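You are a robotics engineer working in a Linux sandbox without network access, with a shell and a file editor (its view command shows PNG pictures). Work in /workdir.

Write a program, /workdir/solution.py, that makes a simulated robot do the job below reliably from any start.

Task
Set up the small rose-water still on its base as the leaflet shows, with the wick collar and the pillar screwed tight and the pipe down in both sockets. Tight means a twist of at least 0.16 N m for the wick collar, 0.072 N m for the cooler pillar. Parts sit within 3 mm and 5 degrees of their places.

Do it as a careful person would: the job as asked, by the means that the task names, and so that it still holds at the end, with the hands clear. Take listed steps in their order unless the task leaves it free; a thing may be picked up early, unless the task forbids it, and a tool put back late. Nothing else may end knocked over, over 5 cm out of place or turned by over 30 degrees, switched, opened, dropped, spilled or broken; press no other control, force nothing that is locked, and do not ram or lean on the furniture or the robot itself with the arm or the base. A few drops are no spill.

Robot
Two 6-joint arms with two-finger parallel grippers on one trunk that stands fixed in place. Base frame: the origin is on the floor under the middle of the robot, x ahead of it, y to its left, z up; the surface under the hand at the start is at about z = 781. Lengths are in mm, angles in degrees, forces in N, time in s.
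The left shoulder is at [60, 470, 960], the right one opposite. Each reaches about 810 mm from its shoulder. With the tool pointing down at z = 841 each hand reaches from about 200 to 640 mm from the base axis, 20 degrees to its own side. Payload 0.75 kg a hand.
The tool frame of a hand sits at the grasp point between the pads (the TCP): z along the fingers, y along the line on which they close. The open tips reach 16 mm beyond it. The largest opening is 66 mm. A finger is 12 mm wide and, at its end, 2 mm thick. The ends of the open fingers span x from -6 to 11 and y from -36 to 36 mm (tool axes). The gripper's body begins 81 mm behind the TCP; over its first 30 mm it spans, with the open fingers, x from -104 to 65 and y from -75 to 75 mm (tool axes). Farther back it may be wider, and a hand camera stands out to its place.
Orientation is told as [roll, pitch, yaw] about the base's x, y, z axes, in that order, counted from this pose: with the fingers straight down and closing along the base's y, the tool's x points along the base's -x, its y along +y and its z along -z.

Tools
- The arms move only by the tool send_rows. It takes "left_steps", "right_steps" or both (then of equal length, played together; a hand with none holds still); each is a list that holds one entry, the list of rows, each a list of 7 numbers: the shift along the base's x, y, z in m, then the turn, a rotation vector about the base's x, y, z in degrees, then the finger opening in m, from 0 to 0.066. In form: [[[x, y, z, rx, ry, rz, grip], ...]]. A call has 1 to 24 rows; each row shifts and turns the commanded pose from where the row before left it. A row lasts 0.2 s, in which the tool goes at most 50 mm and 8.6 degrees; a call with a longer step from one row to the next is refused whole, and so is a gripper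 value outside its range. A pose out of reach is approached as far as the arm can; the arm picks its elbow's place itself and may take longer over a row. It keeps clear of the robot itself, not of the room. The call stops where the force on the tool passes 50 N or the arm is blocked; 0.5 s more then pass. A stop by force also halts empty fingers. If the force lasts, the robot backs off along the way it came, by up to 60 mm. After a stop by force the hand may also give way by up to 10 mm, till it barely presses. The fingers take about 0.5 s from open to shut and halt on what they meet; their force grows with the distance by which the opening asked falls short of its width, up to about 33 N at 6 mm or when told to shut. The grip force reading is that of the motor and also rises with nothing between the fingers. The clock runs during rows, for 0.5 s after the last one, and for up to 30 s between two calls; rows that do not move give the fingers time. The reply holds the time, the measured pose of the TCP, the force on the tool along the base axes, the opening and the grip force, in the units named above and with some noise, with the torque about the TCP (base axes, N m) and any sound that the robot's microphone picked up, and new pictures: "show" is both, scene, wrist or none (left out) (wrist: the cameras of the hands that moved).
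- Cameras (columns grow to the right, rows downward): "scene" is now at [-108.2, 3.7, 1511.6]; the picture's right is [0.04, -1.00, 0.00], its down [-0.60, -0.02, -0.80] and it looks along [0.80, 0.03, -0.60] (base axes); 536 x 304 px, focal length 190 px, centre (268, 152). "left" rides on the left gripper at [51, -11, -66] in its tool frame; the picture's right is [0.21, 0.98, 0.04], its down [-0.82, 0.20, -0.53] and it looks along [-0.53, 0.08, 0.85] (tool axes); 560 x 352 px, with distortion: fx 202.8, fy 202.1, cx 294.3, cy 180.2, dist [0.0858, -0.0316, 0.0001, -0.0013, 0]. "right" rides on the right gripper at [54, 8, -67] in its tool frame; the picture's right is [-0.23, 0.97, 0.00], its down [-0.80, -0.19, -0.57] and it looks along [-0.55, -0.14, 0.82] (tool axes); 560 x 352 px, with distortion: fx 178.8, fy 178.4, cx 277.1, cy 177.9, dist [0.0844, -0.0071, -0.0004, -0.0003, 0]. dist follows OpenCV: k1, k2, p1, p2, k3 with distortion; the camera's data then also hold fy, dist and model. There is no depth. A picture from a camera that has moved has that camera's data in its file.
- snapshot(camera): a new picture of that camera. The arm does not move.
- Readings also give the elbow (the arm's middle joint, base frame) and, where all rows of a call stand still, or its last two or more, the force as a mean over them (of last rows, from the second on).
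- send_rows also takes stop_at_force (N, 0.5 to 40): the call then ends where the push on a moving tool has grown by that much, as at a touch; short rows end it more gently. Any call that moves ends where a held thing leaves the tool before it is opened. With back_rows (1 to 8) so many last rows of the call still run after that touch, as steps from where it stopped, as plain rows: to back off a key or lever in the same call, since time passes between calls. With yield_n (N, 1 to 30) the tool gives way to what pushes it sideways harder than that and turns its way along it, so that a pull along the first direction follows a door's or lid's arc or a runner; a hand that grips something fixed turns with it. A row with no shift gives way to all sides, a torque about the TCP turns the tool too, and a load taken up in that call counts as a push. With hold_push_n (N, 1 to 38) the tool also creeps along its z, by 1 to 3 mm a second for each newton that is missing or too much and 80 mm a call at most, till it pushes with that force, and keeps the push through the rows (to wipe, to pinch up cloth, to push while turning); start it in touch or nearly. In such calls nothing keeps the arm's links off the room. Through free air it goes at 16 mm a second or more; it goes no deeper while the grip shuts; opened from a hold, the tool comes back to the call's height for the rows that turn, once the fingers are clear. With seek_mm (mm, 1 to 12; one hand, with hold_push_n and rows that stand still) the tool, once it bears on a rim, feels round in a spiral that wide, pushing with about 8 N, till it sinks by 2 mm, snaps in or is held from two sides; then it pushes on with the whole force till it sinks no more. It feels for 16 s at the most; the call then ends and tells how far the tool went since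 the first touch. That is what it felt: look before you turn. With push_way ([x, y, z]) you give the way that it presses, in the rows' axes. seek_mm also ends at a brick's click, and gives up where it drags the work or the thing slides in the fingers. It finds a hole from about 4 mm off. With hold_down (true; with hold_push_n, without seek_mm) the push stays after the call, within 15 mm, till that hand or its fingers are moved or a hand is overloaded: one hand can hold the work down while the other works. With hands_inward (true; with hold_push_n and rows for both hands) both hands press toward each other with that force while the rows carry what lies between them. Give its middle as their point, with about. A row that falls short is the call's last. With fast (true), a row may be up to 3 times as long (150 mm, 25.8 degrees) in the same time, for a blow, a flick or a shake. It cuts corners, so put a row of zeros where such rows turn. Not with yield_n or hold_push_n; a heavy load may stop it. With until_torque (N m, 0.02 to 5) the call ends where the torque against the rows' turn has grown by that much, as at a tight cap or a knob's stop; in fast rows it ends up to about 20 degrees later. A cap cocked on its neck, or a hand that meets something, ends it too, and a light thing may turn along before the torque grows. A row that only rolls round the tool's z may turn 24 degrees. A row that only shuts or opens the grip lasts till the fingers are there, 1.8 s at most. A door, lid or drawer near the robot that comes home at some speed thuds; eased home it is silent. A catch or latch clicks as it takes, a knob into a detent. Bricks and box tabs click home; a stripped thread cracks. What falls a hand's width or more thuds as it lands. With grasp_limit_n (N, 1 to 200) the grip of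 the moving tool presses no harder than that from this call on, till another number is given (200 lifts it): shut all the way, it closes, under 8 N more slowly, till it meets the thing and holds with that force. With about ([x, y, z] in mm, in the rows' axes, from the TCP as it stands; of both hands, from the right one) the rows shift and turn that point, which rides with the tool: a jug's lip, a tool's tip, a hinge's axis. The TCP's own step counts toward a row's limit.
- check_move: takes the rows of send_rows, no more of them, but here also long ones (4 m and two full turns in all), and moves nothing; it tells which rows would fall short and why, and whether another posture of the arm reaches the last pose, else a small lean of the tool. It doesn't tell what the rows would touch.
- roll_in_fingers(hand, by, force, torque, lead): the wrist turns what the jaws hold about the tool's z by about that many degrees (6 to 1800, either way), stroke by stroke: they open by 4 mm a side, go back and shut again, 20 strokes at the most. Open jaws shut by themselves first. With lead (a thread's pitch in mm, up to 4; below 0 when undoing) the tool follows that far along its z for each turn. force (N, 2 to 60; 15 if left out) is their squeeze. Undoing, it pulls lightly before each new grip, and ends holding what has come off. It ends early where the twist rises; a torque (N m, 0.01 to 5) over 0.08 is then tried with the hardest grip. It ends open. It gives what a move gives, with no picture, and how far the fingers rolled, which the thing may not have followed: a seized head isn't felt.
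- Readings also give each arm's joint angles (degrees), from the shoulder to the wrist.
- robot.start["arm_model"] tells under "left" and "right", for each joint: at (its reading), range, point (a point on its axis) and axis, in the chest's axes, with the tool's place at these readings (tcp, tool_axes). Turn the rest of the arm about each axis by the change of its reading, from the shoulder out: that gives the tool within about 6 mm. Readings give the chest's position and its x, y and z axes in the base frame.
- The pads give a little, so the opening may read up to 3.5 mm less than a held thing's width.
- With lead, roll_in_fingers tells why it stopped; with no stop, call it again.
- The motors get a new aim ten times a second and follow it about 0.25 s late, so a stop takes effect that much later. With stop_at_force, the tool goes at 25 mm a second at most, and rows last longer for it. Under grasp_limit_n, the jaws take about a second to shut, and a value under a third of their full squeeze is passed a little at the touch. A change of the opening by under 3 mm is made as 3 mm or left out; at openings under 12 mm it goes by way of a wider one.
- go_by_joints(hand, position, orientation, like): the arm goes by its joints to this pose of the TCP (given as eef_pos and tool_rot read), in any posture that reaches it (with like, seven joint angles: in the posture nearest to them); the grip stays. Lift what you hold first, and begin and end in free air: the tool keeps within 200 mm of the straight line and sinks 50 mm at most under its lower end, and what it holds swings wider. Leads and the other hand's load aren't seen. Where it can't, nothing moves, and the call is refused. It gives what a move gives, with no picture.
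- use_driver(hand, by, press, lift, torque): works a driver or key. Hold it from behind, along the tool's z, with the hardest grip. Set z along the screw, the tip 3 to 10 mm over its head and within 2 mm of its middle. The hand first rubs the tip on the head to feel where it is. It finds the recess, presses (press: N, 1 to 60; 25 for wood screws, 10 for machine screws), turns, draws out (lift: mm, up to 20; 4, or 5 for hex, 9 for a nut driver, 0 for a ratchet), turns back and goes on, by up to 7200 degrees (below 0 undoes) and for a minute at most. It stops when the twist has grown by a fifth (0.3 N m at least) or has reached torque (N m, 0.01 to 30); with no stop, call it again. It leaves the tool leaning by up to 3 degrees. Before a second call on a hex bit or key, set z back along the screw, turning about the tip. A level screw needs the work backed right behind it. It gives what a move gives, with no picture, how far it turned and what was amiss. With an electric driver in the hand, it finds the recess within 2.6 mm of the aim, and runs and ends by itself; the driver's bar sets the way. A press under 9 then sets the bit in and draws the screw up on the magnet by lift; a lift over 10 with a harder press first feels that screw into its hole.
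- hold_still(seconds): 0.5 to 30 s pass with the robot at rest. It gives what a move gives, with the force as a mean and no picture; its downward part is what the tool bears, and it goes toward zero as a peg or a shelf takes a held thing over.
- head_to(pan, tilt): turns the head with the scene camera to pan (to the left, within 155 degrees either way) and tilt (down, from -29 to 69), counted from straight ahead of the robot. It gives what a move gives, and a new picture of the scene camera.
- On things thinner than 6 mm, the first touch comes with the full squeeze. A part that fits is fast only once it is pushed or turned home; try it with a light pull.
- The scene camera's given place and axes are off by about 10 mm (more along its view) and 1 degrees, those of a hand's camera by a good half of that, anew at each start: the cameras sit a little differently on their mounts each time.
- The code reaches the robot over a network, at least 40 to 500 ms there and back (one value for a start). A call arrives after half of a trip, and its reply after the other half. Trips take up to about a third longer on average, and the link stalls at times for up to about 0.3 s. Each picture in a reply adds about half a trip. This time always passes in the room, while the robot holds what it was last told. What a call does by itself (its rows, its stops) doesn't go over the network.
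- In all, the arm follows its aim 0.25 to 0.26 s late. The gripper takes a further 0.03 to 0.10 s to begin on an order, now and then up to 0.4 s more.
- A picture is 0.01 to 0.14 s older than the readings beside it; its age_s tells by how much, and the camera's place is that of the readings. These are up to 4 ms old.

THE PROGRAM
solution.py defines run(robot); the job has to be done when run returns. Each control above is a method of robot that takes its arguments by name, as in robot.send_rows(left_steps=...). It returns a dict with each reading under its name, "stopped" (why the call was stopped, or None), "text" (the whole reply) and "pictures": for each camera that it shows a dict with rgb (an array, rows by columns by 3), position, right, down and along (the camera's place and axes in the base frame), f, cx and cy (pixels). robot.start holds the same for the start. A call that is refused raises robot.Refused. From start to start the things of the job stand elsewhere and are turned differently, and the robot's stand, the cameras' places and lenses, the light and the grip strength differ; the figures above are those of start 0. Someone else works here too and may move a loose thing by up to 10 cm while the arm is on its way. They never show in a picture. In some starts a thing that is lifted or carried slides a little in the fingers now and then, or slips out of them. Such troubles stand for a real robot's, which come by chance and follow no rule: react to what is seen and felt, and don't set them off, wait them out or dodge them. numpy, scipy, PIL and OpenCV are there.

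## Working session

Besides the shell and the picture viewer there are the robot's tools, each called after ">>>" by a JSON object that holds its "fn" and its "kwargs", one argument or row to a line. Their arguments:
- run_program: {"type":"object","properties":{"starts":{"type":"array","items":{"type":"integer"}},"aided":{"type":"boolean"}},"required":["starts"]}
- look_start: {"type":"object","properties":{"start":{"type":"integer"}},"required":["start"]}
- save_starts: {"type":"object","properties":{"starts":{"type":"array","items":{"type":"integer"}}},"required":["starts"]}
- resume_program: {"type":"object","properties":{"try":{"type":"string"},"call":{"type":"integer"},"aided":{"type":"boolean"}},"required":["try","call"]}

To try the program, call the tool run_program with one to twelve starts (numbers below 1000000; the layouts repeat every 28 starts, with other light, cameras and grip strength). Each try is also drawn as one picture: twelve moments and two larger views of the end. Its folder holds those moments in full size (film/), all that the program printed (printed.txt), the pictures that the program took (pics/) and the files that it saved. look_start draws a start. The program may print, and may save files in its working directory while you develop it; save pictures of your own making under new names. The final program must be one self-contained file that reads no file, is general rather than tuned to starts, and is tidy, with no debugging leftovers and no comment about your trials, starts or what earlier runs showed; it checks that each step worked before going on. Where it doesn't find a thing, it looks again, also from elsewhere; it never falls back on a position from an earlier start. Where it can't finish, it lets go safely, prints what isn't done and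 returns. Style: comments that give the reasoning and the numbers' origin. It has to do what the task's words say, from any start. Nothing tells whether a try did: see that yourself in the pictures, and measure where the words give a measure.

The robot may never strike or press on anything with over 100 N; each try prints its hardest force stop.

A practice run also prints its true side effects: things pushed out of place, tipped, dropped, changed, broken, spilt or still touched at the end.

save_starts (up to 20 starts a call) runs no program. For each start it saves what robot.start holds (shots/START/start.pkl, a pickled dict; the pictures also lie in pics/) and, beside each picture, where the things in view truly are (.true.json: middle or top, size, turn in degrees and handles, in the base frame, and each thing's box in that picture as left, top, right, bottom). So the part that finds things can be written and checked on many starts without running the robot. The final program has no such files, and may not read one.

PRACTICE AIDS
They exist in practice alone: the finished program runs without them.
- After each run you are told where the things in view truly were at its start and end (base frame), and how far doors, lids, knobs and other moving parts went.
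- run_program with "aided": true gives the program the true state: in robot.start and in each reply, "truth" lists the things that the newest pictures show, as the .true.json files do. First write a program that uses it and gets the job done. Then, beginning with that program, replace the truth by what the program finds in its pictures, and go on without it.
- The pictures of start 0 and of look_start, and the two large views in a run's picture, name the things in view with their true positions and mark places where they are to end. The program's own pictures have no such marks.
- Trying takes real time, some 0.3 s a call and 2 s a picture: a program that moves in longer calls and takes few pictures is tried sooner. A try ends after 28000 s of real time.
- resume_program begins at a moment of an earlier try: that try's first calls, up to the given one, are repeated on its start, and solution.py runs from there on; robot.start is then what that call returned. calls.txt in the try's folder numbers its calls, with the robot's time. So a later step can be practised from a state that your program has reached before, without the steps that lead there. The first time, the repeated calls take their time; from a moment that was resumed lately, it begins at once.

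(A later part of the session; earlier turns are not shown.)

View /workdir/dev/m1.png

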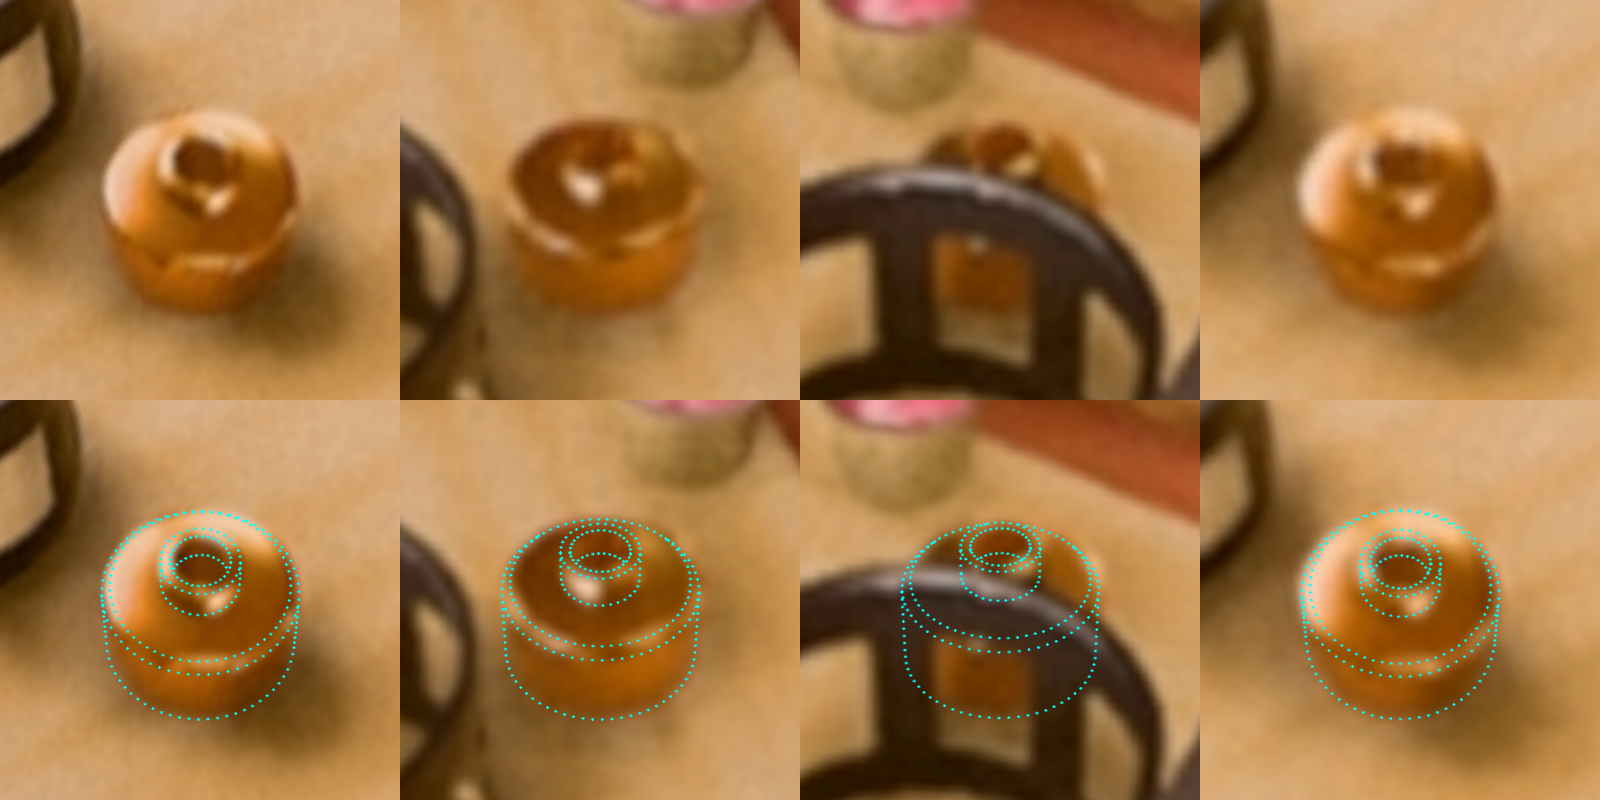

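```bash
cd /workdir/dev; ls -t | head -60; cat rec.py | head -120; grep -l "review" *.py
```

```text
m1.png
t1_.py
t8.py
e1.py
t7.py
mock.py
t1.py
m2.png
t6.py
t5.py
t4.py
t3.py
t2.py
pd.py
tw4.py
tw3.py
tw2.py
tw.py
desc.sh
dt.py
f2.py
f1.py
summ.py
tr.py
r1.py
c1.py
j2.pkl
j2b.py
j2.py
rec.py
ed.py
feas5.py
feas4.py
env.py
bias.py
o2.txt
o1.txt
build.py
feas3.py
det1.py
det0.py
x12.py
xl.py
x9.py
x11.py
plot.py
x10.py
dbg3.py
feas2.py
feas.py
x8.py
x7.py
an6.py
x6.py
fit2.py
pics.py
x5.py
x4.py
lag.py
fitshape.py
# ---- dev only: recorder
import pickle, time, sys, os, glob
np.set_printoptions(linewidth=200, suppress=True, precision=2)
exec(open('/workdir/dev/tr.py').read())
class Rec:
    def __init__(s, robot):
        s.r = robot; s.start = robot.start; s.Refused = robot.Refused
        s.f = open('log.pkl', 'wb'); s.n = 0; s.put('start', {}, robot.start)
        s.truth = {}; s.see(robot.start)
    def see(s, r):
        for t in r.get('truth') or []: s.truth[t['name']] = t
        if r.get('heard'): dbg('SOUND', s.n, r['heard'])
    def put(s, name, a, r):
        pickle.dump((name, a, r), s.f); s.f.flush()
    def __getattr__(s, name):
        def f(**a):
            r = getattr(s.r, name)(**a); s.n += 1; s.put(name, a, r); s.see(r); return r
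        return f
_dbg = open('dbg.txt', 'w')
def dbg(*a): print(*a, file=_dbg, flush=True)
def keep(job, views, errors, landmarks, sightings):
    pickle.dump((errors, landmarks, sightings, [v.frame for v in views]), open('cal2.pkl', 'wb')); dbg('sightings', sightings.astype(int))
def truth(job, arm, thing=None):
    T = job.rig.robot.truth
    if not T: return
    thing = thing or arm.load
    dbg('     TRUE', job.rig.robot.n, true_off(thing.name, T))
def mark(job, what, name):
    pickle.dump(pack(job), open(f'st_{job.rig.robot.n:04d}.pkl', 'wb')); dbg('==', what, name, 'call', job.rig.robot.n, 't', job.rig.reply['time_s'])
def report(job):
    mark(job, 'end', ''); r = job.rig.robot
    if r.truth:
        r.snapshot(camera='scene')
        for n in SEATS: dbg('FINAL', true_off(n, r.truth))
def _explore(job, plain=Job.explore):
    r = job.rig.robot
    if r.start['time_s'] < 1: return plain(job)
    for f in sorted(glob.glob('/workdir/runs/*/st_*.pkl'))[::-1]:
        S = pickle.load(open(f, 'rb'))
        if abs(S['t'] - r.start['time_s']) < 20 and all(norm(np.array(S['p'][h]) - r.start[h + '_eef_pos']) < 8 for h in HANDS) and S['start'] == os.getcwd().split('start')[-1]: break
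    else: raise Exception('no state')
    dbg('resumed', f); unpack(job, S); r.n = int(f[-8:-4]); r.truth = {**S['truth'], **r.truth} if r.truth or 'truth' in r.start else {}
    for a in job.arms: job.rig.snapshot(a.hand)
Job.explore = _explore
summ.py
```

```bash
cd /workdir; for d in runs/03[3-9]_* runs/04*; do awk -v d=$d '/^== /{st=$2" "$3" "$5} /found\?/ && st!="" {print d, st, $0}' $d/dbg.txt 2>/dev/null; done | cut -c1-150
```

```text
runs/034_start1 recover burner 17    found? burner [377. 214. 826.] 0.0 [0.37] 0.65 False
runs/034_start1 recover pipe 752    found? pot [568. 633. 822.] 175.0 [0.15] 0.39 False
runs/034_start1 recover pipe 752    found? pot [ 309. -583.  830.] 122.0 [0.08] 0.23 False
runs/034_start1 recover pipe 752    found? pot [ 306. -559.  829.] 122.0 [0.08] 0.22 False
runs/034_start1 recover pipe 752    found? pot [ 734. -185.  825.] 123.0 [0.11] 0.31 False
runs/034_start1 recover pipe 752    found? pot [ 767. -428.  830.] 127.0 [0.09] 0.31 False
runs/034_start1 recover pipe 752    found? pot [ 314. -624.  829.] 121.0 [0.11] 0.25 False
runs/034_start1 recover pipe 752    found? head [810. 684. 819.] 0.0 [0.18] 0.42 False
runs/034_start1 recover pipe 752    found? head [ 784. -367.  816.] 114.0 [0.16] 0.3 False
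runs/034_start1 recover pipe 752    found? head [ 790. -397.  820.] 74.0 [0.14] 0.29 False
runs/034_start1 recover pipe 752    found? head [797. 686. 822.] 57.0 [0.14] 0.31 False
runs/034_start1 recover pipe 752    found? head [804. 243. 823.] 0.0 [0.14] 0.29 False
runs/034_start1 recover pipe 752    found? head [ 740. -678.  817.] 77.0 [0.13] 0.28 False
runs/034_start1 recover pot 801    found? pot [567. 639. 822.] 179.0 [0.15] 0.44 False
runs/034_start1 recover pot 801    found? pot [822. 674. 831.] 104.0 [0.13] 0.25 False
runs/034_start1 recover pot 801    found? pot [ 753. -407.  838.] 79.0 [0.12] 0.26 False
runs/034_start1 recover pot 801    found? pot [ 768. -427.  829.] 127.0 [0.1] 0.34 False
runs/034_start1 recover pot 801    found? pot [805. 687. 837.] 79.0 [0.1] 0.22 False
runs/034_start1 recover pot 801    found? pot [825. 727. 840.] 84.0 [0.1] 0.25 False
runs/034_start1 recover pot 801    found? head [ 805. -441.  817.] 66.0 [0.17] 0.35 False
runs/034_start1 recover pot 801    found? head [ 788. -368.  813.] 122.0 [0.16] 0.33 False
runs/034_start1 recover pot 801    found? head [810. 677. 820.] 60.0 [0.17] 0.3 False
runs/034_start1 recover pot 801    found? head [ 792. -521.  826.] 72.0 [0.15] 0.35 False
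runs/034_start1 recover pot 801    found? head [803. 685. 822.] 0.0 [0.16] 0.33 False
runs/034_start1 recover pot 801    found? head [804. 238. 823.] 0.0 [0.15] 0.3 False
runs/034_start1 recover pot 847    found? pot [ 770. -427.  828.] 125.0 [0.13] 0.31 False
runs/034_start1 recover pot 847    found? pot [ 303. -585.  824.] 121.0 [0.1] 0.24 False
runs/034_start1 recover pot 847    found? pot [565. 638. 825.] 178.0 [0.13] 0.42 False
runs/034_start1 recover pot 847    found? pot [799. 683. 840.] 79.0 [0.11] 0.29 False
runs/034_start1 recover pot 847    found? pot [ 300. -548.  828.] 122.0 [0.1] 0.17 False
runs/034_start1 recover pot 847    found? pot [ 793. -424.  823.] 0.0 [0.11] 0.26 False
runs/034_start1 recover pot 847    found? head [ 803. -437.  818.] 67.0 [0.17] 0.31 False
runs/034_start1 recover pot 847    found? head [794. 687. 821.] 66.0 [0.16] 0.28 False
runs/034_start1 recover pot 847    found? head [ 789. -373.  811.] 114.0 [0.15] 0.28 False
runs/034_start1 recover pot 847    found? head [ 760. -397.  819.] 73.0 [0.14] 0.32 False
runs/034_start1 recover pot 847    found? head [808. 687. 820.] 0.0 [0.14] 0.33 False
runs/034_start1 recover pot 847    found? head [805. 241. 823.] 0.0 [0.14] 0.32 False
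runs/034_start1 recover pot 893    found? pot [ 768. -428.  829.] 127.0 [0.14] 0.34 False
runs/034_start1 recover pot 893    found? pot [568. 639. 825.] 178.0 [0.13] 0.37 False
runs/034_start1 recover pot 893    found? pot [ 759. -407.  834.] 81.0 [0.11] 0.24 False
runs/034_start1 recover pot 893    found? pot [ 775. -301.  835.] 77.0 [0.12] 0.21 False
runs/034_start1 recover pot 893    found? pot [ 792. -421.  823.] 0.0 [0.12] 0.27 False
runs/034_start1 recover pot 893    found? pot [ 788. -369.  820.] 0.0 [0.11] 0.24 False
runs/034_start1 recover pot 893    found? head [ 806. -443.  816.] 66.0 [0.18] 0.33 False
runs/034_start1 recover pot 893    found? head [ 797. -408.  824.] 66.0 [0.16] 0.29 False
runs/034_start1 recover pot 893    found? head [ 785. -370.  814.] 115.0 [0.15] 0.28 False
runs/034_start1 recover pot 893    found? head [ 765. -375.  814.] 127.0 [0.14] 0.32 False
runs/034_start1 recover pot 893    found? head [ 789. -389.  821.] 79.0 [0.13] 0.24 False
runs/034_start1 recover pot 893    found? head [807. 671. 820.] 74.0 [0.15] 0.31 False
runs/034_start1 recover pot 939    found? pot [ 759. -407.  837.] 81.0 [0.15] 0.25 False
runs/034_start1 recover pot 939    found? pot [569. 642. 821.] 175.0 [0.13] 0.45 False
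runs/034_start1 recover pot 939    found? pot [ 766. -426.  831.] 127.0 [0.09] 0.31 False
runs/034_start1 recover pot 939    found? pot [ 791. -421.  825.] 0.0 [0.11] 0.28 False
runs/034_start1 recover pot 939    found? pot [ 783. -371.  822.] 0.0 [0.11] 0.24 False
runs/034_start1 recover pot 939    found? pot [ 766. -329.  838.] 78.0 [0.11] 0.21 False
runs/034_start1 recover pot 939    found? head [ 804. -447.  816.] 64.0 [0.17] 0.31 False
runs/034_start1 recover pot 939    found? head [802. 672. 824.] 57.0 [0.17] 0.27 False
runs/034_start1 recover pot 939    found? head [808. 682. 820.] 0.0 [0.15] 0.38 False
runs/034_start1 recover pot 939    found? head [804. 245. 823.] 0.0 [0.15] 0.29 False
runs/034_start1 recover pot 939    found? head [ 786. -372.  814.] 113.0 [0.14] 0.26 False
runs/034_start1 recover pot 939    found? head [ 791. -399.  822.] 65.0 [0.15] 0.28 False
runs/034_start1 recover pot 985    found? pot [570. 646. 821.] 176.0 [0.16] 0.47 False
runs/034_start1 recover pot 985    found? pot [ 755. -408.  835.] 80.0 [0.11] 0.25 False
runs/034_start1 recover pot 985    found? pot [ 779. -284.  835.] 79.0 [0.12] 0.24 False
runs/034_start1 recover pot 985    found? pot [ 295. -493.  828.] 122.0 [0.09] 0.2 False
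runs/034_start1 recover pot 985    found? pot [ 304. -535.  827.] 118.0 [0.11] 0.27 False
runs/034_start1 recover pot 985    found? pot [ 718. -187.  828.] 122.0 [0.1] 0.24 False
runs/034_start1 recover pot 985    found? head [810. 689. 818.] 0.0 [0.17] 0.37 False
runs/034_start1 recover pot 985    found? head [809. 676. 820.] 58.0 [0.15] 0.31 False
runs/034_start1 recover pot 985    found? head [ 791. -373.  811.] 111.0 [0.16] 0.28 False
runs/034_start1 recover pot 985    found? head [ 772. -516.  820.] 70.0 [0.15] 0.33 False
runs/034_start1 recover pot 985    found? head [805. 243. 823.] 0.0 [0.16] 0.31 False
runs/034_start1 recover pot 985    found? head [ 788. -389.  822.] 60.0 [0.13] 0.27 False
runs/034_start13 recover burner 25    found? burner [370. 370. 832.] 0.0 [0.37] 0.63 False
runs/034_start18 recover burner 27    found? burner [503. 208. 792.] 0.0 [0.34] 0.57 False
runs/034_start18 recover drum 726    found? base [404. -93. 791.] 0.0 [0.2] 0.65 False
runs/034_start18 recover drum 726    found? base [ 527. -172.  791.] 0.0 [0.1] 0.4 False
runs/034_start18 recover drum 726    found? base [ 427. -196.  791.] 0.0 [0.09] 0.34 False
runs/034_start18 recover drum 726    found? base [ 395. -156.  791.] 0.0 [0.08] 0.33 False
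runs/034_start18 recover drum 726    found? base [481. -60. 791.] 0.0 [0.08] 0.33 False
runs/034_start18 recover drum 726    found? base [ 408. -179.  791.] 0.0 [0.08] 0.32 False
runs/034_start18 recover drum 726    found? drum [ 508. -306.  827.] 0.0 [0.35] 0.57 False
runs/034_start18 recover drum 726    found? drum [ 508. -306.  826.] 0.0 [0.36] 0.57 False
runs/034_start18 recover drum 726    found? pipe [ 618. -358.  819.] 0.0 [0.28] 0.64 False
runs/034_start18 recover drum 726    found? pipe [ 618. -358.  819.] 0.0 [0.3] 0.64 False
runs/034_start18 recover drum 776    found? base [403. -93. 791.] 0.0 [0.19] 0.64 False
runs/034_start18 recover drum 776    found? base [ 423. -194.  791.] 0.0 [0.11] 0.38 False
runs/034_start18 recover drum 776    found? base [ 526. -172.  791.] 0.0 [0.1] 0.44 False
runs/034_start18 recover drum 776    found? base [ 395. -158.  791.] 0.0 [0.09] 0.37 False
runs/034_start18 recover drum 776    found? base [ 409. -180.  791.] 0.0 [0.07] 0.37 False
runs/034_start18 recover drum 776    found? base [ 391. -117.  792.] 0.0 [0.08] 0.4 False
runs/034_start18 recover drum 822    found? base [403. -93. 791.] 0.0 [0.17] 0.65 False
runs/034_start18 recover drum 822    found? base [ 395. -106.  791.] 0.0 [0.11] 0.43 False
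runs/034_start18 recover drum 822    found? base [ 470. -206.  791.] 0.0 [0.1] 0.34 False
runs/034_start18 recover drum 822    found? base [ 394. -157.  791.] 0.0 [0.09] 0.38 False
runs/034_start18 recover drum 822    found? base [ 530. -164.  791.] 0.0 [0.09] 0.38 False
runs/034_start18 recover drum 822    found? base [ 442. -202.  791.] 0.0 [0.09] 0.35 False
runs/034_start18 recover drum 868    found? base [404. -94. 791.] 0.0 [0.18] 0.63 False
runs/034_start18 recover drum 868    found? base [ 526. -172.  792.] 0.0 [0.1] 0.39 False
runs/034_start18 recover drum 868    found? base [ 427. -195.  792.] 0.0 [0.1] 0.34 False
runs/034_start18 recover drum 868    found? base [439. -62. 792.] 0.0 [0.1] 0.31 False
runs/034_start18 recover drum 868    found? base [518. -81. 791.] 0.0 [0.08] 0.32 False
runs/034_start18 recover drum 868    found? base [ 397. -164.  792.] 0.0 [0.08] 0.34 False
runs/034_start18 recover drum 914    found? base [404. -93. 791.] 0.0 [0.21] 0.66 False
runs/034_start18 recover pipe 1171    found? pipe [754. 354. 781.] 95.0 [0.22] 0.52 False
runs/034_start18 recover pipe 1171    found? pipe [ 279. -123.  819.] 0.0 [0.08] 0.14 False
runs/034_start18 recover pipe 1171    found? pipe [261. -20. 814.] 0.0 [0.06] 0.11 False
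runs/034_start18 recover pipe 1171    found? pipe [ 295. -106.  818.] 0.0 [0.07] 0.16 True
runs/034_start18 recover pipe 1171    found? pipe [278.   0. 818.] 0.0 [0.05] 0.19 False
runs/034_start18 recover pipe 1171    found? pipe [ 641. -323.  822.] 0.0 [0.06] 0.2 False
runs/034_start18 recover pipe 1171    found? pipe [ 349. -209.  816.] 0.0 [0.06] 0.28 False
runs/034_start3 recover collar 132    found? bottle [ 337. -188.  808.] 103.0 [0.24] 0.42 True
runs/034_start3 recover collar 132    found? bottle [ 333. -205.  802.] 101.0 [0.22] 0.47 True
runs/034_start3 recover collar 132    found? bottle [ 343. -155.  825.] 96.0 [0.22] 0.26 False
runs/034_start3 recover collar 132    found? bottle [ 329. -232.  804.] 94.0 [0.18] 0.37 True
runs/034_start3 recover collar 132    found? bottle [402. 316. 846.] 0.0 [0.16] 0.29 True
runs/034_start3 recover collar 132    found? bottle [368. 527. 829.] 92.0 [0.1] 0.05 False
runs/034_start3 recover collar 212    found? bottle [ 815. -407.  801.] 102.0 [0.2] 0.41 False
runs/034_start3 recover collar 212    found? bottle [ 789. -171.  810.] 86.0 [0.16] 0.3 False
runs/034_start3 recover collar 212    found? bottle [ 796. -539.  809.] 100.0 [0.14] 0.27 False
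runs/034_start3 recover collar 212    found? bottle [ 792. -179.  803.] 84.0 [0.15] 0.31 False
runs/034_start3 recover collar 212    found? bottle [ 789. -165.  809.] 98.0 [0.14] 0.28 False
runs/034_start3 recover collar 212    found? bottle [ 805. -479.  803.] 86.0 [0.14] 0.31 False
runs/034_start3 recover collar 255    found? bottle [ 496. -280.  846.] 0.0 [0.41] 0.7 False
runs/039_start13 recover pot 390    found? pot [571. 481. 858.] 0.0 [0.36] 0.69 False
runs/039_start13 recover drum 1061    found? drum [394. 104. 834.] 90.0 [0.3] 0.54 False
runs/039_start13 recover drum 1061    found? drum [581.  18. 837.] 0.0 [0.1] 0.34 True
runs/039_start13 recover drum 1061    found? drum [580.   7. 836.] 0.0 [0.08] 0.31 True
runs/039_start13 recover drum 1061    found? drum [582.  21. 839.] 0.0 [0.08] 0.32 True
runs/039_start13 recover drum 1061    found? drum [549. 210. 836.] 0.0 [0.09] 0.22 True
runs/039_start13 recover drum 1061    found? drum [563. 248. 845.] 0.0 [0.09] 0.2 False
runs/039_start13 recover drum 1061    found? drum [537. 178. 841.] 0.0 [0.08] 0.34 True
runs/039_start18 recover pipe 1036    found? pipe [ 634. -184.  784.] 79.0 [0.25] 0.53 False
runs/039_start18 recover pipe 1036    found? pipe [528.  25. 817.] 0.0 [0.08] 0.27 True
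runs/039_start18 recover pipe 1036    found? pipe [524.  -5. 817.] 0.0 [0.06] 0.23 True
runs/039_start18 recover pipe 1036    found? pipe [409. 159. 822.] 0.0 [0.06] 0.17 False
runs/039_start18 recover pipe 1036    found? pipe [402. 185. 820.] 0.0 [0.05] 0.12 False
runs/039_start18 recover pipe 1036    found? pipe [438.  97. 816.] 0.0 [0.04] 0.11 True
runs/039_start18 recover pipe 1036    found? pipe [ 641. -327.  821.] 0.0 [0.04] 0.16 False
runs/039_start20 recover collar 174    found? collar [ 515. -225.  815.] 133.0 [0.25] 0.37 True
runs/039_start20 recover collar 174    found? collar [ 666. -325.  815.] 92.0 [0.21] 0.4 True
runs/039_start20 recover collar 174    found? collar [ 517. -210.  814.] 119.0 [0.24] 0.35 True
runs/039_start20 recover collar 174    found? collar [ 510. -226.  815.] 166.0 [0.23] 0.36 True
runs/039_start20 recover collar 174    found? collar [ 663. -335.  812.] 95.0 [0.22] 0.38 True
runs/039_start20 recover collar 174    found? collar [550. 116. 809.] 134.0 [0.21] 0.43 False
runs/039_start20 recover collar 420    found? collar [ 517. -226.  817.] 129.0 [0.25] 0.36 True
runs/039_start20 recover collar 420    found? collar [ 511. -208.  814.] 122.0 [0.24] 0.37 True
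runs/039_start20 recover collar 420    found? collar [ 517. -228.  816.] 128.0 [0.23] 0.34 True
runs/039_start20 recover collar 420    found? collar [817. 393. 789.] 174.0 [0.23] 0.41 False
runs/040_start14 recover collar 124    found? burner [506. 119. 825.] 179.0 [0.44] 0.7 False
runs/040_start14 recover collar 215    found? collar [336.   8. 800.] 0.0 [0.45] 0.7 False
runs/040_start14 recover drum 1009    found? drum [ 803. -334.  816.] 34.0 [0.14] 0.39 False
runs/040_start14 recover drum 1009    found? drum [772. 694. 821.] 28.0 [0.13] 0.48 False
runs/040_start14 recover drum 1009    found? drum [ 815. -334.  813.] 85.0 [0.14] 0.27 False
runs/040_start14 recover drum 1009    found? drum [ 804. -265.  807.] 95.0 [0.15] 0.31 False
runs/040_start14 recover drum 1009    found? drum [ 808. -269.  810.] 88.0 [0.14] 0.31 False
runs/040_start14 recover drum 1009    found? drum [766. 728. 822.] 23.0 [0.12] 0.62 False
runs/040_start14 recover drum 1009    found? drum [532. -20. 835.] 0.0 [0.09] 0.27 True
runs/040_start14 recover drum 1009    found? drum [535. -12. 835.] 0.0 [0.08] 0.27 True
runs/040_start14 recover drum 1009    found? drum [472. 140. 831.] 0.0 [0.08] 0.28 True
runs/040_start14 recover drum 1009    found? drum [475. 149. 833.] 0.0 [0.08] 0.31 True
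runs/040_start14 recover drum 1009    found? drum [491. 166. 838.] 0.0 [0.08] 0.38 True
runs/040_start14 recover drum 1009    found? drum [475. 179. 839.] 0.0 [0.08] 0.25 True
runs/040_start14 recover drum 1009    found? drum [550.   8. 949.] 28.0 [0.09] 0.2 False
runs/040_start14 recover drum 1009    found? drum [522. -16. 953.] 24.0 [0.08] 0.19 False
runs/040_start14 recover drum 1009    found? drum [541. -15. 968.] 25.0 [0.07] 0.17 False
runs/040_start14 recover drum 1009    found? drum [548.  -4. 986.] 18.0 [0.07] 0.18 False
< truncated lines 168-307 >
....  97. 958.] 24.0 [0.09] 0.18 True
runs/041_start16 recover basket 1360    found? basket [558.  98. 935.] 19.0 [0.05] 0.23 True
runs/041_start16 recover basket 1360    found? head [773. 365. 827.] 0.0 [0.19] 0.29 False
runs/041_start16 recover basket 1360    found? head [774. 744. 823.] 70.0 [0.16] 0.31 False
runs/041_start16 recover basket 1360    found? head [773. 744. 823.] 77.0 [0.16] 0.29 False
runs/041_start16 recover basket 1360    found? head [533. 678. 825.] 176.0 [0.14] 0.38 False
runs/041_start16 recover basket 1360    found? head [443. 137. 824.] 0.0 [0.14] 0.24 False
runs/041_start16 recover basket 1360    found? head [774. 743. 826.] 0.0 [0.13] 0.33 False
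runs/041_start16 recover basket 1360    found? head [541.  96. 988.] 36.0 [0.1] 0.21 False
runs/041_start16 recover basket 1360    found? head [551.  93. 982.] 7.0 [0.1] 0.27 True
runs/041_start16 recover basket 1360    found? head [543.  98. 989.] 21.0 [0.1] 0.2 False
runs/041_start16 recover basket 1360    found? head [533. 102. 987.] 10.0 [0.09] 0.22 False
runs/041_start16 recover basket 1360    found? head [551. 109. 995.] 26.0 [0.08] 0.17 False
runs/041_start16 recover basket 1360    found? head [561. 107. 993.] 31.0 [0.04] 0.13 False
runs/041_start16 recover basket 1406    found? basket [548. -70. 840.] 0.0 [0.19] 0.45 True
runs/041_start16 recover basket 1406    found? basket [ 810. -646.  810.] 90.0 [0.19] 0.37 False
runs/041_start16 recover basket 1406    found? basket [554. -69. 825.] 122.0 [0.18] 0.3 True
runs/041_start16 recover basket 1406    found? basket [560. -65. 829.] 91.0 [0.17] 0.33 True
runs/041_start16 recover basket 1406    found? basket [ 816. -150.  806.] 128.0 [0.16] 0.31 False
runs/041_start16 recover basket 1406    found? basket [417. 142. 806.] 128.0 [0.16] 0.29 False
runs/041_start16 recover basket 1406    found? basket [548. 100. 953.] 3.0 [0.17] 0.37 True
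runs/041_start16 recover basket 1406    found? basket [540. 104. 963.] 17.0 [0.12] 0.26 True
runs/041_start16 recover basket 1406    found? basket [541. 106. 942.] 38.0 [0.1] 0.29 True
runs/041_start16 recover basket 1406    found? basket [534. 105. 950.] 40.0 [0.1] 0.22 True
runs/041_start16 recover basket 1406    found? basket [560.  96. 955.] 34.0 [0.09] 0.21 True
runs/041_start16 recover basket 1406    found? basket [558. 103. 955.] 35.0 [0.08] 0.23 True
runs/041_start16 recover basket 1406    found? head [445. 146. 830.] 79.0 [0.19] 0.35 False
runs/041_start16 recover basket 1406    found? head [ 796. -107.  822.] 66.0 [0.15] 0.26 False
runs/041_start16 recover basket 1406    found? head [777. 361. 823.] 0.0 [0.14] 0.27 False
runs/041_start16 recover basket 1406    found? head [ 811. -129.  813.] 126.0 [0.14] 0.3 False
runs/041_start16 recover basket 1406    found? head [814. -97. 823.] 67.0 [0.14] 0.27 False
runs/041_start16 recover basket 1406    found? head [ 824. -155.  829.] 0.0 [0.12] 0.3 False
runs/041_start16 recover basket 1406    found? head [548.  96. 986.] 8.0 [0.1] 0.24 True
runs/041_start16 recover basket 1406    found? head [540.  92. 991.] 30.0 [0.07] 0.19 False
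runs/041_start16 recover basket 1406    found? head [ 539.  112. 1001.] 11.0 [0.07] 0.19 False
runs/041_start16 recover basket 1406    found? head [550. 106. 990.] 37.0 [0.07] 0.19 False
runs/041_start16 recover basket 1406    found? head [539.  98. 993.] 35.0 [0.07] 0.16 False
runs/041_start16 recover basket 1406    found? head [549. 111. 992.] 34.0 [0.06] 0.14 False
runs/041_start16 recover basket 1452    found? basket [546. -71. 838.] 0.0 [0.2] 0.47 True
runs/041_start16 recover basket 1452    found? basket [551. -67. 826.] 123.0 [0.2] 0.32 True
runs/041_start16 recover basket 1452    found? basket [605. 676. 811.] 121.0 [0.17] 0.29 False
runs/041_start16 recover basket 1452    found? basket [551. -66. 826.] 124.0 [0.17] 0.29 True
runs/041_start16 recover basket 1452    found? basket [552. -78. 822.] 119.0 [0.16] 0.28 True
runs/041_start16 recover basket 1452    found? basket [555. -81. 831.] 81.0 [0.16] 0.25 True
runs/041_start16 recover basket 1452    found? basket [547. 101. 951.] 6.0 [0.15] 0.39 True
runs/041_start16 recover basket 1452    found? basket [542. 100. 946.] 23.0 [0.15] 0.4 True
runs/041_start16 recover basket 1452    found? basket [554. 105. 940.] 40.0 [0.13] 0.29 True
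runs/041_start16 recover basket 1452    found? basket [542. 103. 960.] 30.0 [0.09] 0.25 True
runs/041_start16 recover basket 1452    found? basket [557. 100. 957.] 23.0 [0.07] 0.25 True
runs/041_start16 recover basket 1452    found? basket [559. 105. 935.] 34.0 [0.09] 0.21 True
runs/041_start16 recover basket 1452    found? head [778. 747. 821.] 72.0 [0.15] 0.25 False
runs/041_start16 recover basket 1452    found? head [816. -81. 820.] 59.0 [0.15] 0.27 False
runs/041_start16 recover basket 1452    found? head [770. 352. 827.] 0.0 [0.14] 0.24 False
runs/041_start16 recover basket 1452    found? head [ 812. -120.  816.] 122.0 [0.13] 0.3 False
runs/041_start16 recover basket 1452    found? head [772. 743. 826.] 0.0 [0.14] 0.27 False
runs/041_start16 recover basket 1452    found? head [543. 668. 823.] 0.0 [0.13] 0.35 False
runs/041_start16 recover basket 1452    found? head [545.  99. 988.] 15.0 [0.13] 0.22 False
runs/041_start16 recover basket 1452    found? head [546. 110. 988.] 20.0 [0.08] 0.21 False
runs/041_start16 recover basket 1452    found? head [543. 100. 995.] 39.0 [0.06] 0.16 False
runs/041_start16 recover basket 1452    found? head [563.  83. 997.] 24.0 [0.06] 0.14 False
runs/041_start16 recover basket 1452    found? head [554.  86. 991.] 24.0 [0.04] 0.16 False
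runs/041_start16 recover basket 1452    found? head [558.  79. 993.] 39.0 [0.03] 0.12 False
runs/041_start17 recover collar 82    found? bottle [555. 351. 849.] 0.0 [0.37] 0.66 False
runs/041_start21 recover pipe 1192    found? pipe [ 459. -135.  805.] 77.0 [0.24] 0.66 False
runs/041_start21 recover pipe 1192    found? pipe [ 379. -563.  825.] 0.0 [0.07] 0.19 False
runs/041_start21 recover pipe 1192    found? pipe [273. 179. 830.] 0.0 [0.07] 0.17 False
runs/041_start21 recover pipe 1192    found? pipe [402.  72. 826.] 0.0 [0.06] 0.13 False
runs/041_start21 recover pipe 1192    found? pipe [ 465. -174.  826.] 0.0 [0.05] 0.2 True
runs/041_start21 recover pipe 1192    found? pipe [430. -43. 824.] 0.0 [0.06] 0.12 True
runs/041_start21 recover pipe 1192    found? pipe [380. -14. 825.] 0.0 [0.05] 0.21 False
runs/042_start1 recover drum 838    found? drum [ 532. -313.  837.] 0.0 [0.39] 0.65 False
runs/042_start1 recover drum 838    found? drum [ 533. -313.  837.] 0.0 [0.39] 0.65 False
runs/042_start10 recover ring 322    found? ring [527. 545. 836.] 0.0 [0.42] 0.82 False
runs/042_start2 recover pot 458    found? pot [ 641. -182.  844.] 0.0 [0.37] 0.65 False
runs/042_start22 recover collar 119    found? burner [561.  24. 814.] 0.0 [0.32] 0.61 False
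runs/042_start23 recover ring 349    found? pot [559. 259. 845.] 0.0 [0.38] 0.66 False
runs/042_start23 recover pillar 657    found? head [ 489. -366.  835.] 0.0 [0.32] 0.55 True
runs/042_start23 recover pillar 657    found? head [ 739. -520.  810.] 68.0 [0.17] 0.33 False
runs/042_start23 recover pillar 657    found? head [ 587. -397.  824.] 106.0 [0.15] 0.28 False
runs/042_start23 recover pillar 657    found? head [ 743. -464.  804.] 129.0 [0.13] 0.26 False
runs/042_start23 recover pillar 657    found? head [747. 742. 814.] 69.0 [0.13] 0.34 False
runs/042_start23 recover pillar 657    found? head [ 734. -461.  816.] 69.0 [0.13] 0.24 False
runs/042_start23 recover pillar 657    found? head [558.   1. 973.] 20.0 [0.11] 0.31 True
runs/042_start23 recover pillar 657    found? head [550.  -3. 985.] 10.0 [0.08] 0.18 False
runs/042_start23 recover pillar 657    found? head [571.  -7. 966.] 21.0 [0.08] 0.2 False
runs/042_start23 recover pillar 657    found? head [571. -23. 976.] 37.0 [0.08] 0.15 False
runs/042_start23 recover pillar 657    found? head [552. -14. 987.] 33.0 [0.07] 0.2 False
runs/042_start23 recover pillar 657    found? head [555. -11. 984.] 58.0 [0.06] 0.13 False
runs/042_start23 recover pot 718    found? basket [ 406. -346.  825.] 0.0 [0.37] 0.52 True
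runs/042_start23 recover pot 718    found? basket [ 405. -347.  818.] 159.0 [0.3] 0.41 True
runs/042_start23 recover pot 718    found? basket [ 735. -480.  805.] 128.0 [0.32] 0.5 False
runs/042_start23 recover pot 718    found? head [ 489. -366.  835.] 0.0 [0.31] 0.58 True
runs/042_start23 recover pot 718    found? head [ 739. -545.  814.] 76.0 [0.2] 0.39 False
runs/042_start23 recover pot 718    found? head [ 669. -781.  814.] 86.0 [0.19] 0.32 False
runs/042_start23 recover pot 718    found? head [801. 482. 816.] 80.0 [0.19] 0.39 False
runs/042_start23 recover pot 718    found? head [ 774. -188.  822.] 74.0 [0.18] 0.34 False
runs/042_start23 recover pot 718    found? head [ 538. -157.  835.] 0.0 [0.18] 0.26 False
runs/042_start23 recover pot 718    found? head [ 739.  327. 1027.] 70.0 [0.08] 0.47 False
runs/042_start23 recover pot 718    found? head [ 754.  340. 1027.] 35.0 [0.09] 0.28 False
runs/042_start23 recover pot 718    found? head [ 715.  340. 1027.] 51.0 [0.07] 0.33 False
runs/042_start23 recover pot 718    found? head [ 755.  335. 1017.] 56.0 [0.06] 0.25 False
runs/042_start23 recover pot 718    found? head [ 734.  356. 1026.] 63.0 [0.05] 0.4 False
runs/042_start23 recover pot 718    found? head [ 721.  331. 1037.] 35.0 [0.05] 0.21 False
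runs/042_start23 recover basket 769    found? head [ 490. -366.  835.] 0.0 [0.3] 0.49 True
runs/042_start23 recover basket 769    found? head [ 776. -235.  820.] 70.0 [0.16] 0.31 False
runs/042_start23 recover basket 769    found? head [ 481. -358.  842.] 58.0 [0.16] 0.23 True
runs/042_start23 recover basket 769    found? head [ 751. -258.  819.] 48.0 [0.16] 0.28 False
runs/042_start23 recover basket 769    found? head [ 731. -511.  814.] 66.0 [0.14] 0.28 False
runs/042_start23 recover basket 769    found? head [ 541. -154.  831.] 0.0 [0.14] 0.26 False
runs/042_start23 recover basket 769    found? head [540.   7. 973.] 3.0 [0.13] 0.36 True
runs/042_start23 recover basket 769    found? head [541.   6. 972.] 3.0 [0.12] 0.35 True
runs/042_start23 recover basket 769    found? head [533.   7. 979.] 33.0 [0.1] 0.23 False
runs/042_start23 recover basket 769    found? head [530.  -4. 979.] 35.0 [0.09] 0.2 False
runs/042_start23 recover basket 769    found? head [535.  10. 978.] 42.0 [0.08] 0.21 False
runs/042_start23 recover basket 769    found? head [549.  24. 968.] 19.0 [0.08] 0.18 False
runs/042_start23 recover basket 817    found? head [ 489. -366.  835.] 0.0 [0.31] 0.53 True
runs/042_start23 recover basket 817    found? head [ 669. -789.  808.] 86.0 [0.15] 0.4 False
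runs/042_start23 recover basket 817    found? head [744. 739. 815.] 67.0 [0.12] 0.37 False
runs/042_start23 recover basket 817    found? head [ 489. -362.  830.] 90.0 [0.15] 0.24 True
runs/042_start23 recover basket 817    found? head [ 778. -234.  818.] 69.0 [0.15] 0.3 False
runs/042_start23 recover basket 817    found? head [ 540. -154.  832.] 0.0 [0.15] 0.24 False
runs/042_start23 recover basket 817    found? head [541.  10. 974.] 4.0 [0.12] 0.3 True
runs/042_start23 recover basket 817    found? head [544.   9. 972.] 5.0 [0.12] 0.32 True
runs/042_start23 recover basket 817    found? head [542.   7. 972.] 5.0 [0.1] 0.32 True
runs/042_start23 recover basket 817    found? head [533.   5. 977.] 20.0 [0.1] 0.21 False
runs/042_start23 recover basket 817    found? head [531.  23. 984.] 35.0 [0.07] 0.19 False
runs/042_start23 recover basket 817    found? head [534.  14. 983.] 10.0 [0.05] 0.2 False
runs/042_start23 recover basket 863    found? head [ 490. -366.  835.] 0.0 [0.31] 0.54 True
runs/042_start23 recover basket 863    found? head [ 703. -610.  823.] 72.0 [0.17] 0.3 False
runs/042_start23 recover basket 863    found? head [ 586. -391.  827.] 106.0 [0.17] 0.32 True
runs/042_start23 recover basket 863    found? head [ 758. -255.  822.] 82.0 [0.16] 0.31 False
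runs/042_start23 recover basket 863    found? head [ 541. -154.  831.] 0.0 [0.16] 0.29 False
runs/042_start23 recover basket 863    found? head [ 740. -462.  808.] 115.0 [0.15] 0.26 True
runs/042_start23 recover basket 863    found? head [540.   9. 973.] 7.0 [0.15] 0.32 True
runs/042_start23 recover basket 863    found? head [539.   8. 973.] 5.0 [0.14] 0.34 True
runs/042_start23 recover basket 863    found? head [537.   6. 974.] 8.0 [0.12] 0.31 True
runs/042_start23 recover basket 863    found? head [537.   3. 977.] 13.0 [0.11] 0.26 False
runs/042_start23 recover basket 863    found? head [521.  21. 983.] 8.0 [0.11] 0.21 False
runs/042_start23 recover basket 863    found? head [528. -16. 975.] 16.0 [0.08] 0.21 False
runs/042_start23 recover basket 909    found? head [ 489. -366.  835.] 0.0 [0.31] 0.53 True
runs/042_start23 recover basket 909    found? head [ 734. -541.  809.] 64.0 [0.18] 0.35 False
runs/042_start23 recover basket 909    found? head [745. 743. 814.] 57.0 [0.16] 0.37 False
runs/042_start23 recover basket 909    found? head [ 541. -154.  831.] 0.0 [0.17] 0.31 False
runs/042_start23 recover basket 909    found? head [ 487. -370.  832.] 86.0 [0.15] 0.25 True
runs/042_start23 recover basket 909    found? head [ 744. -467.  802.] 115.0 [0.15] 0.28 True
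runs/042_start23 recover basket 909    found? head [531.  22. 985.] 31.0 [0.11] 0.21 False
runs/042_start23 recover basket 909    found? head [537.  14. 980.] 28.0 [0.12] 0.2 False
runs/042_start23 recover basket 909    found? head [534.  10. 979.] 14.0 [0.11] 0.22 False
runs/042_start23 recover basket 909    found? head [541.  13. 976.] 39.0 [0.1] 0.23 False
runs/042_start23 recover basket 909    found? head [531.  16. 983.] 22.0 [0.11] 0.19 False
runs/042_start23 recover basket 909    found? head [531.  -7. 979.] 9.0 [0.05] 0.19 False
runs/042_start23 recover basket 955    found? head [ 489. -366.  835.] 0.0 [0.32] 0.54 True
runs/042_start23 recover basket 955    found? head [ 540. -155.  832.] 0.0 [0.19] 0.34 False
runs/042_start23 recover basket 955    found? head [ 738. -542.  816.] 77.0 [0.18] 0.32 False
runs/042_start23 recover basket 955    found? head [ 585. -391.  827.] 105.0 [0.17] 0.32 True
runs/042_start23 recover basket 955    found? head [ 761. -249.  817.] 69.0 [0.15] 0.29 False
runs/042_start23 recover basket 955    found? head [740. 735. 818.] 70.0 [0.14] 0.33 False
runs/042_start23 recover basket 955    found? head [532.   5. 978.] 24.0 [0.1] 0.24 False
runs/042_start23 recover basket 955    found? head [533.   9. 978.] 20.0 [0.09] 0.26 False
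runs/042_start23 recover basket 955    found? head [531.   5. 979.] 30.0 [0.1] 0.21 False
runs/042_start23 recover basket 955    found? head [542.  15. 977.] 37.0 [0.1] 0.22 False
runs/042_start23 recover basket 955    found? head [549.  -1. 976.] 36.0 [0.07] 0.17 False
runs/042_start23 recover basket 955    found? head [556.  22. 969.] 20.0 [0.06] 0.16 False
runs/042_start26 recover burner 77    found? burner [542. 297. 810.] 179.0 [0.39] 0.69 False
```

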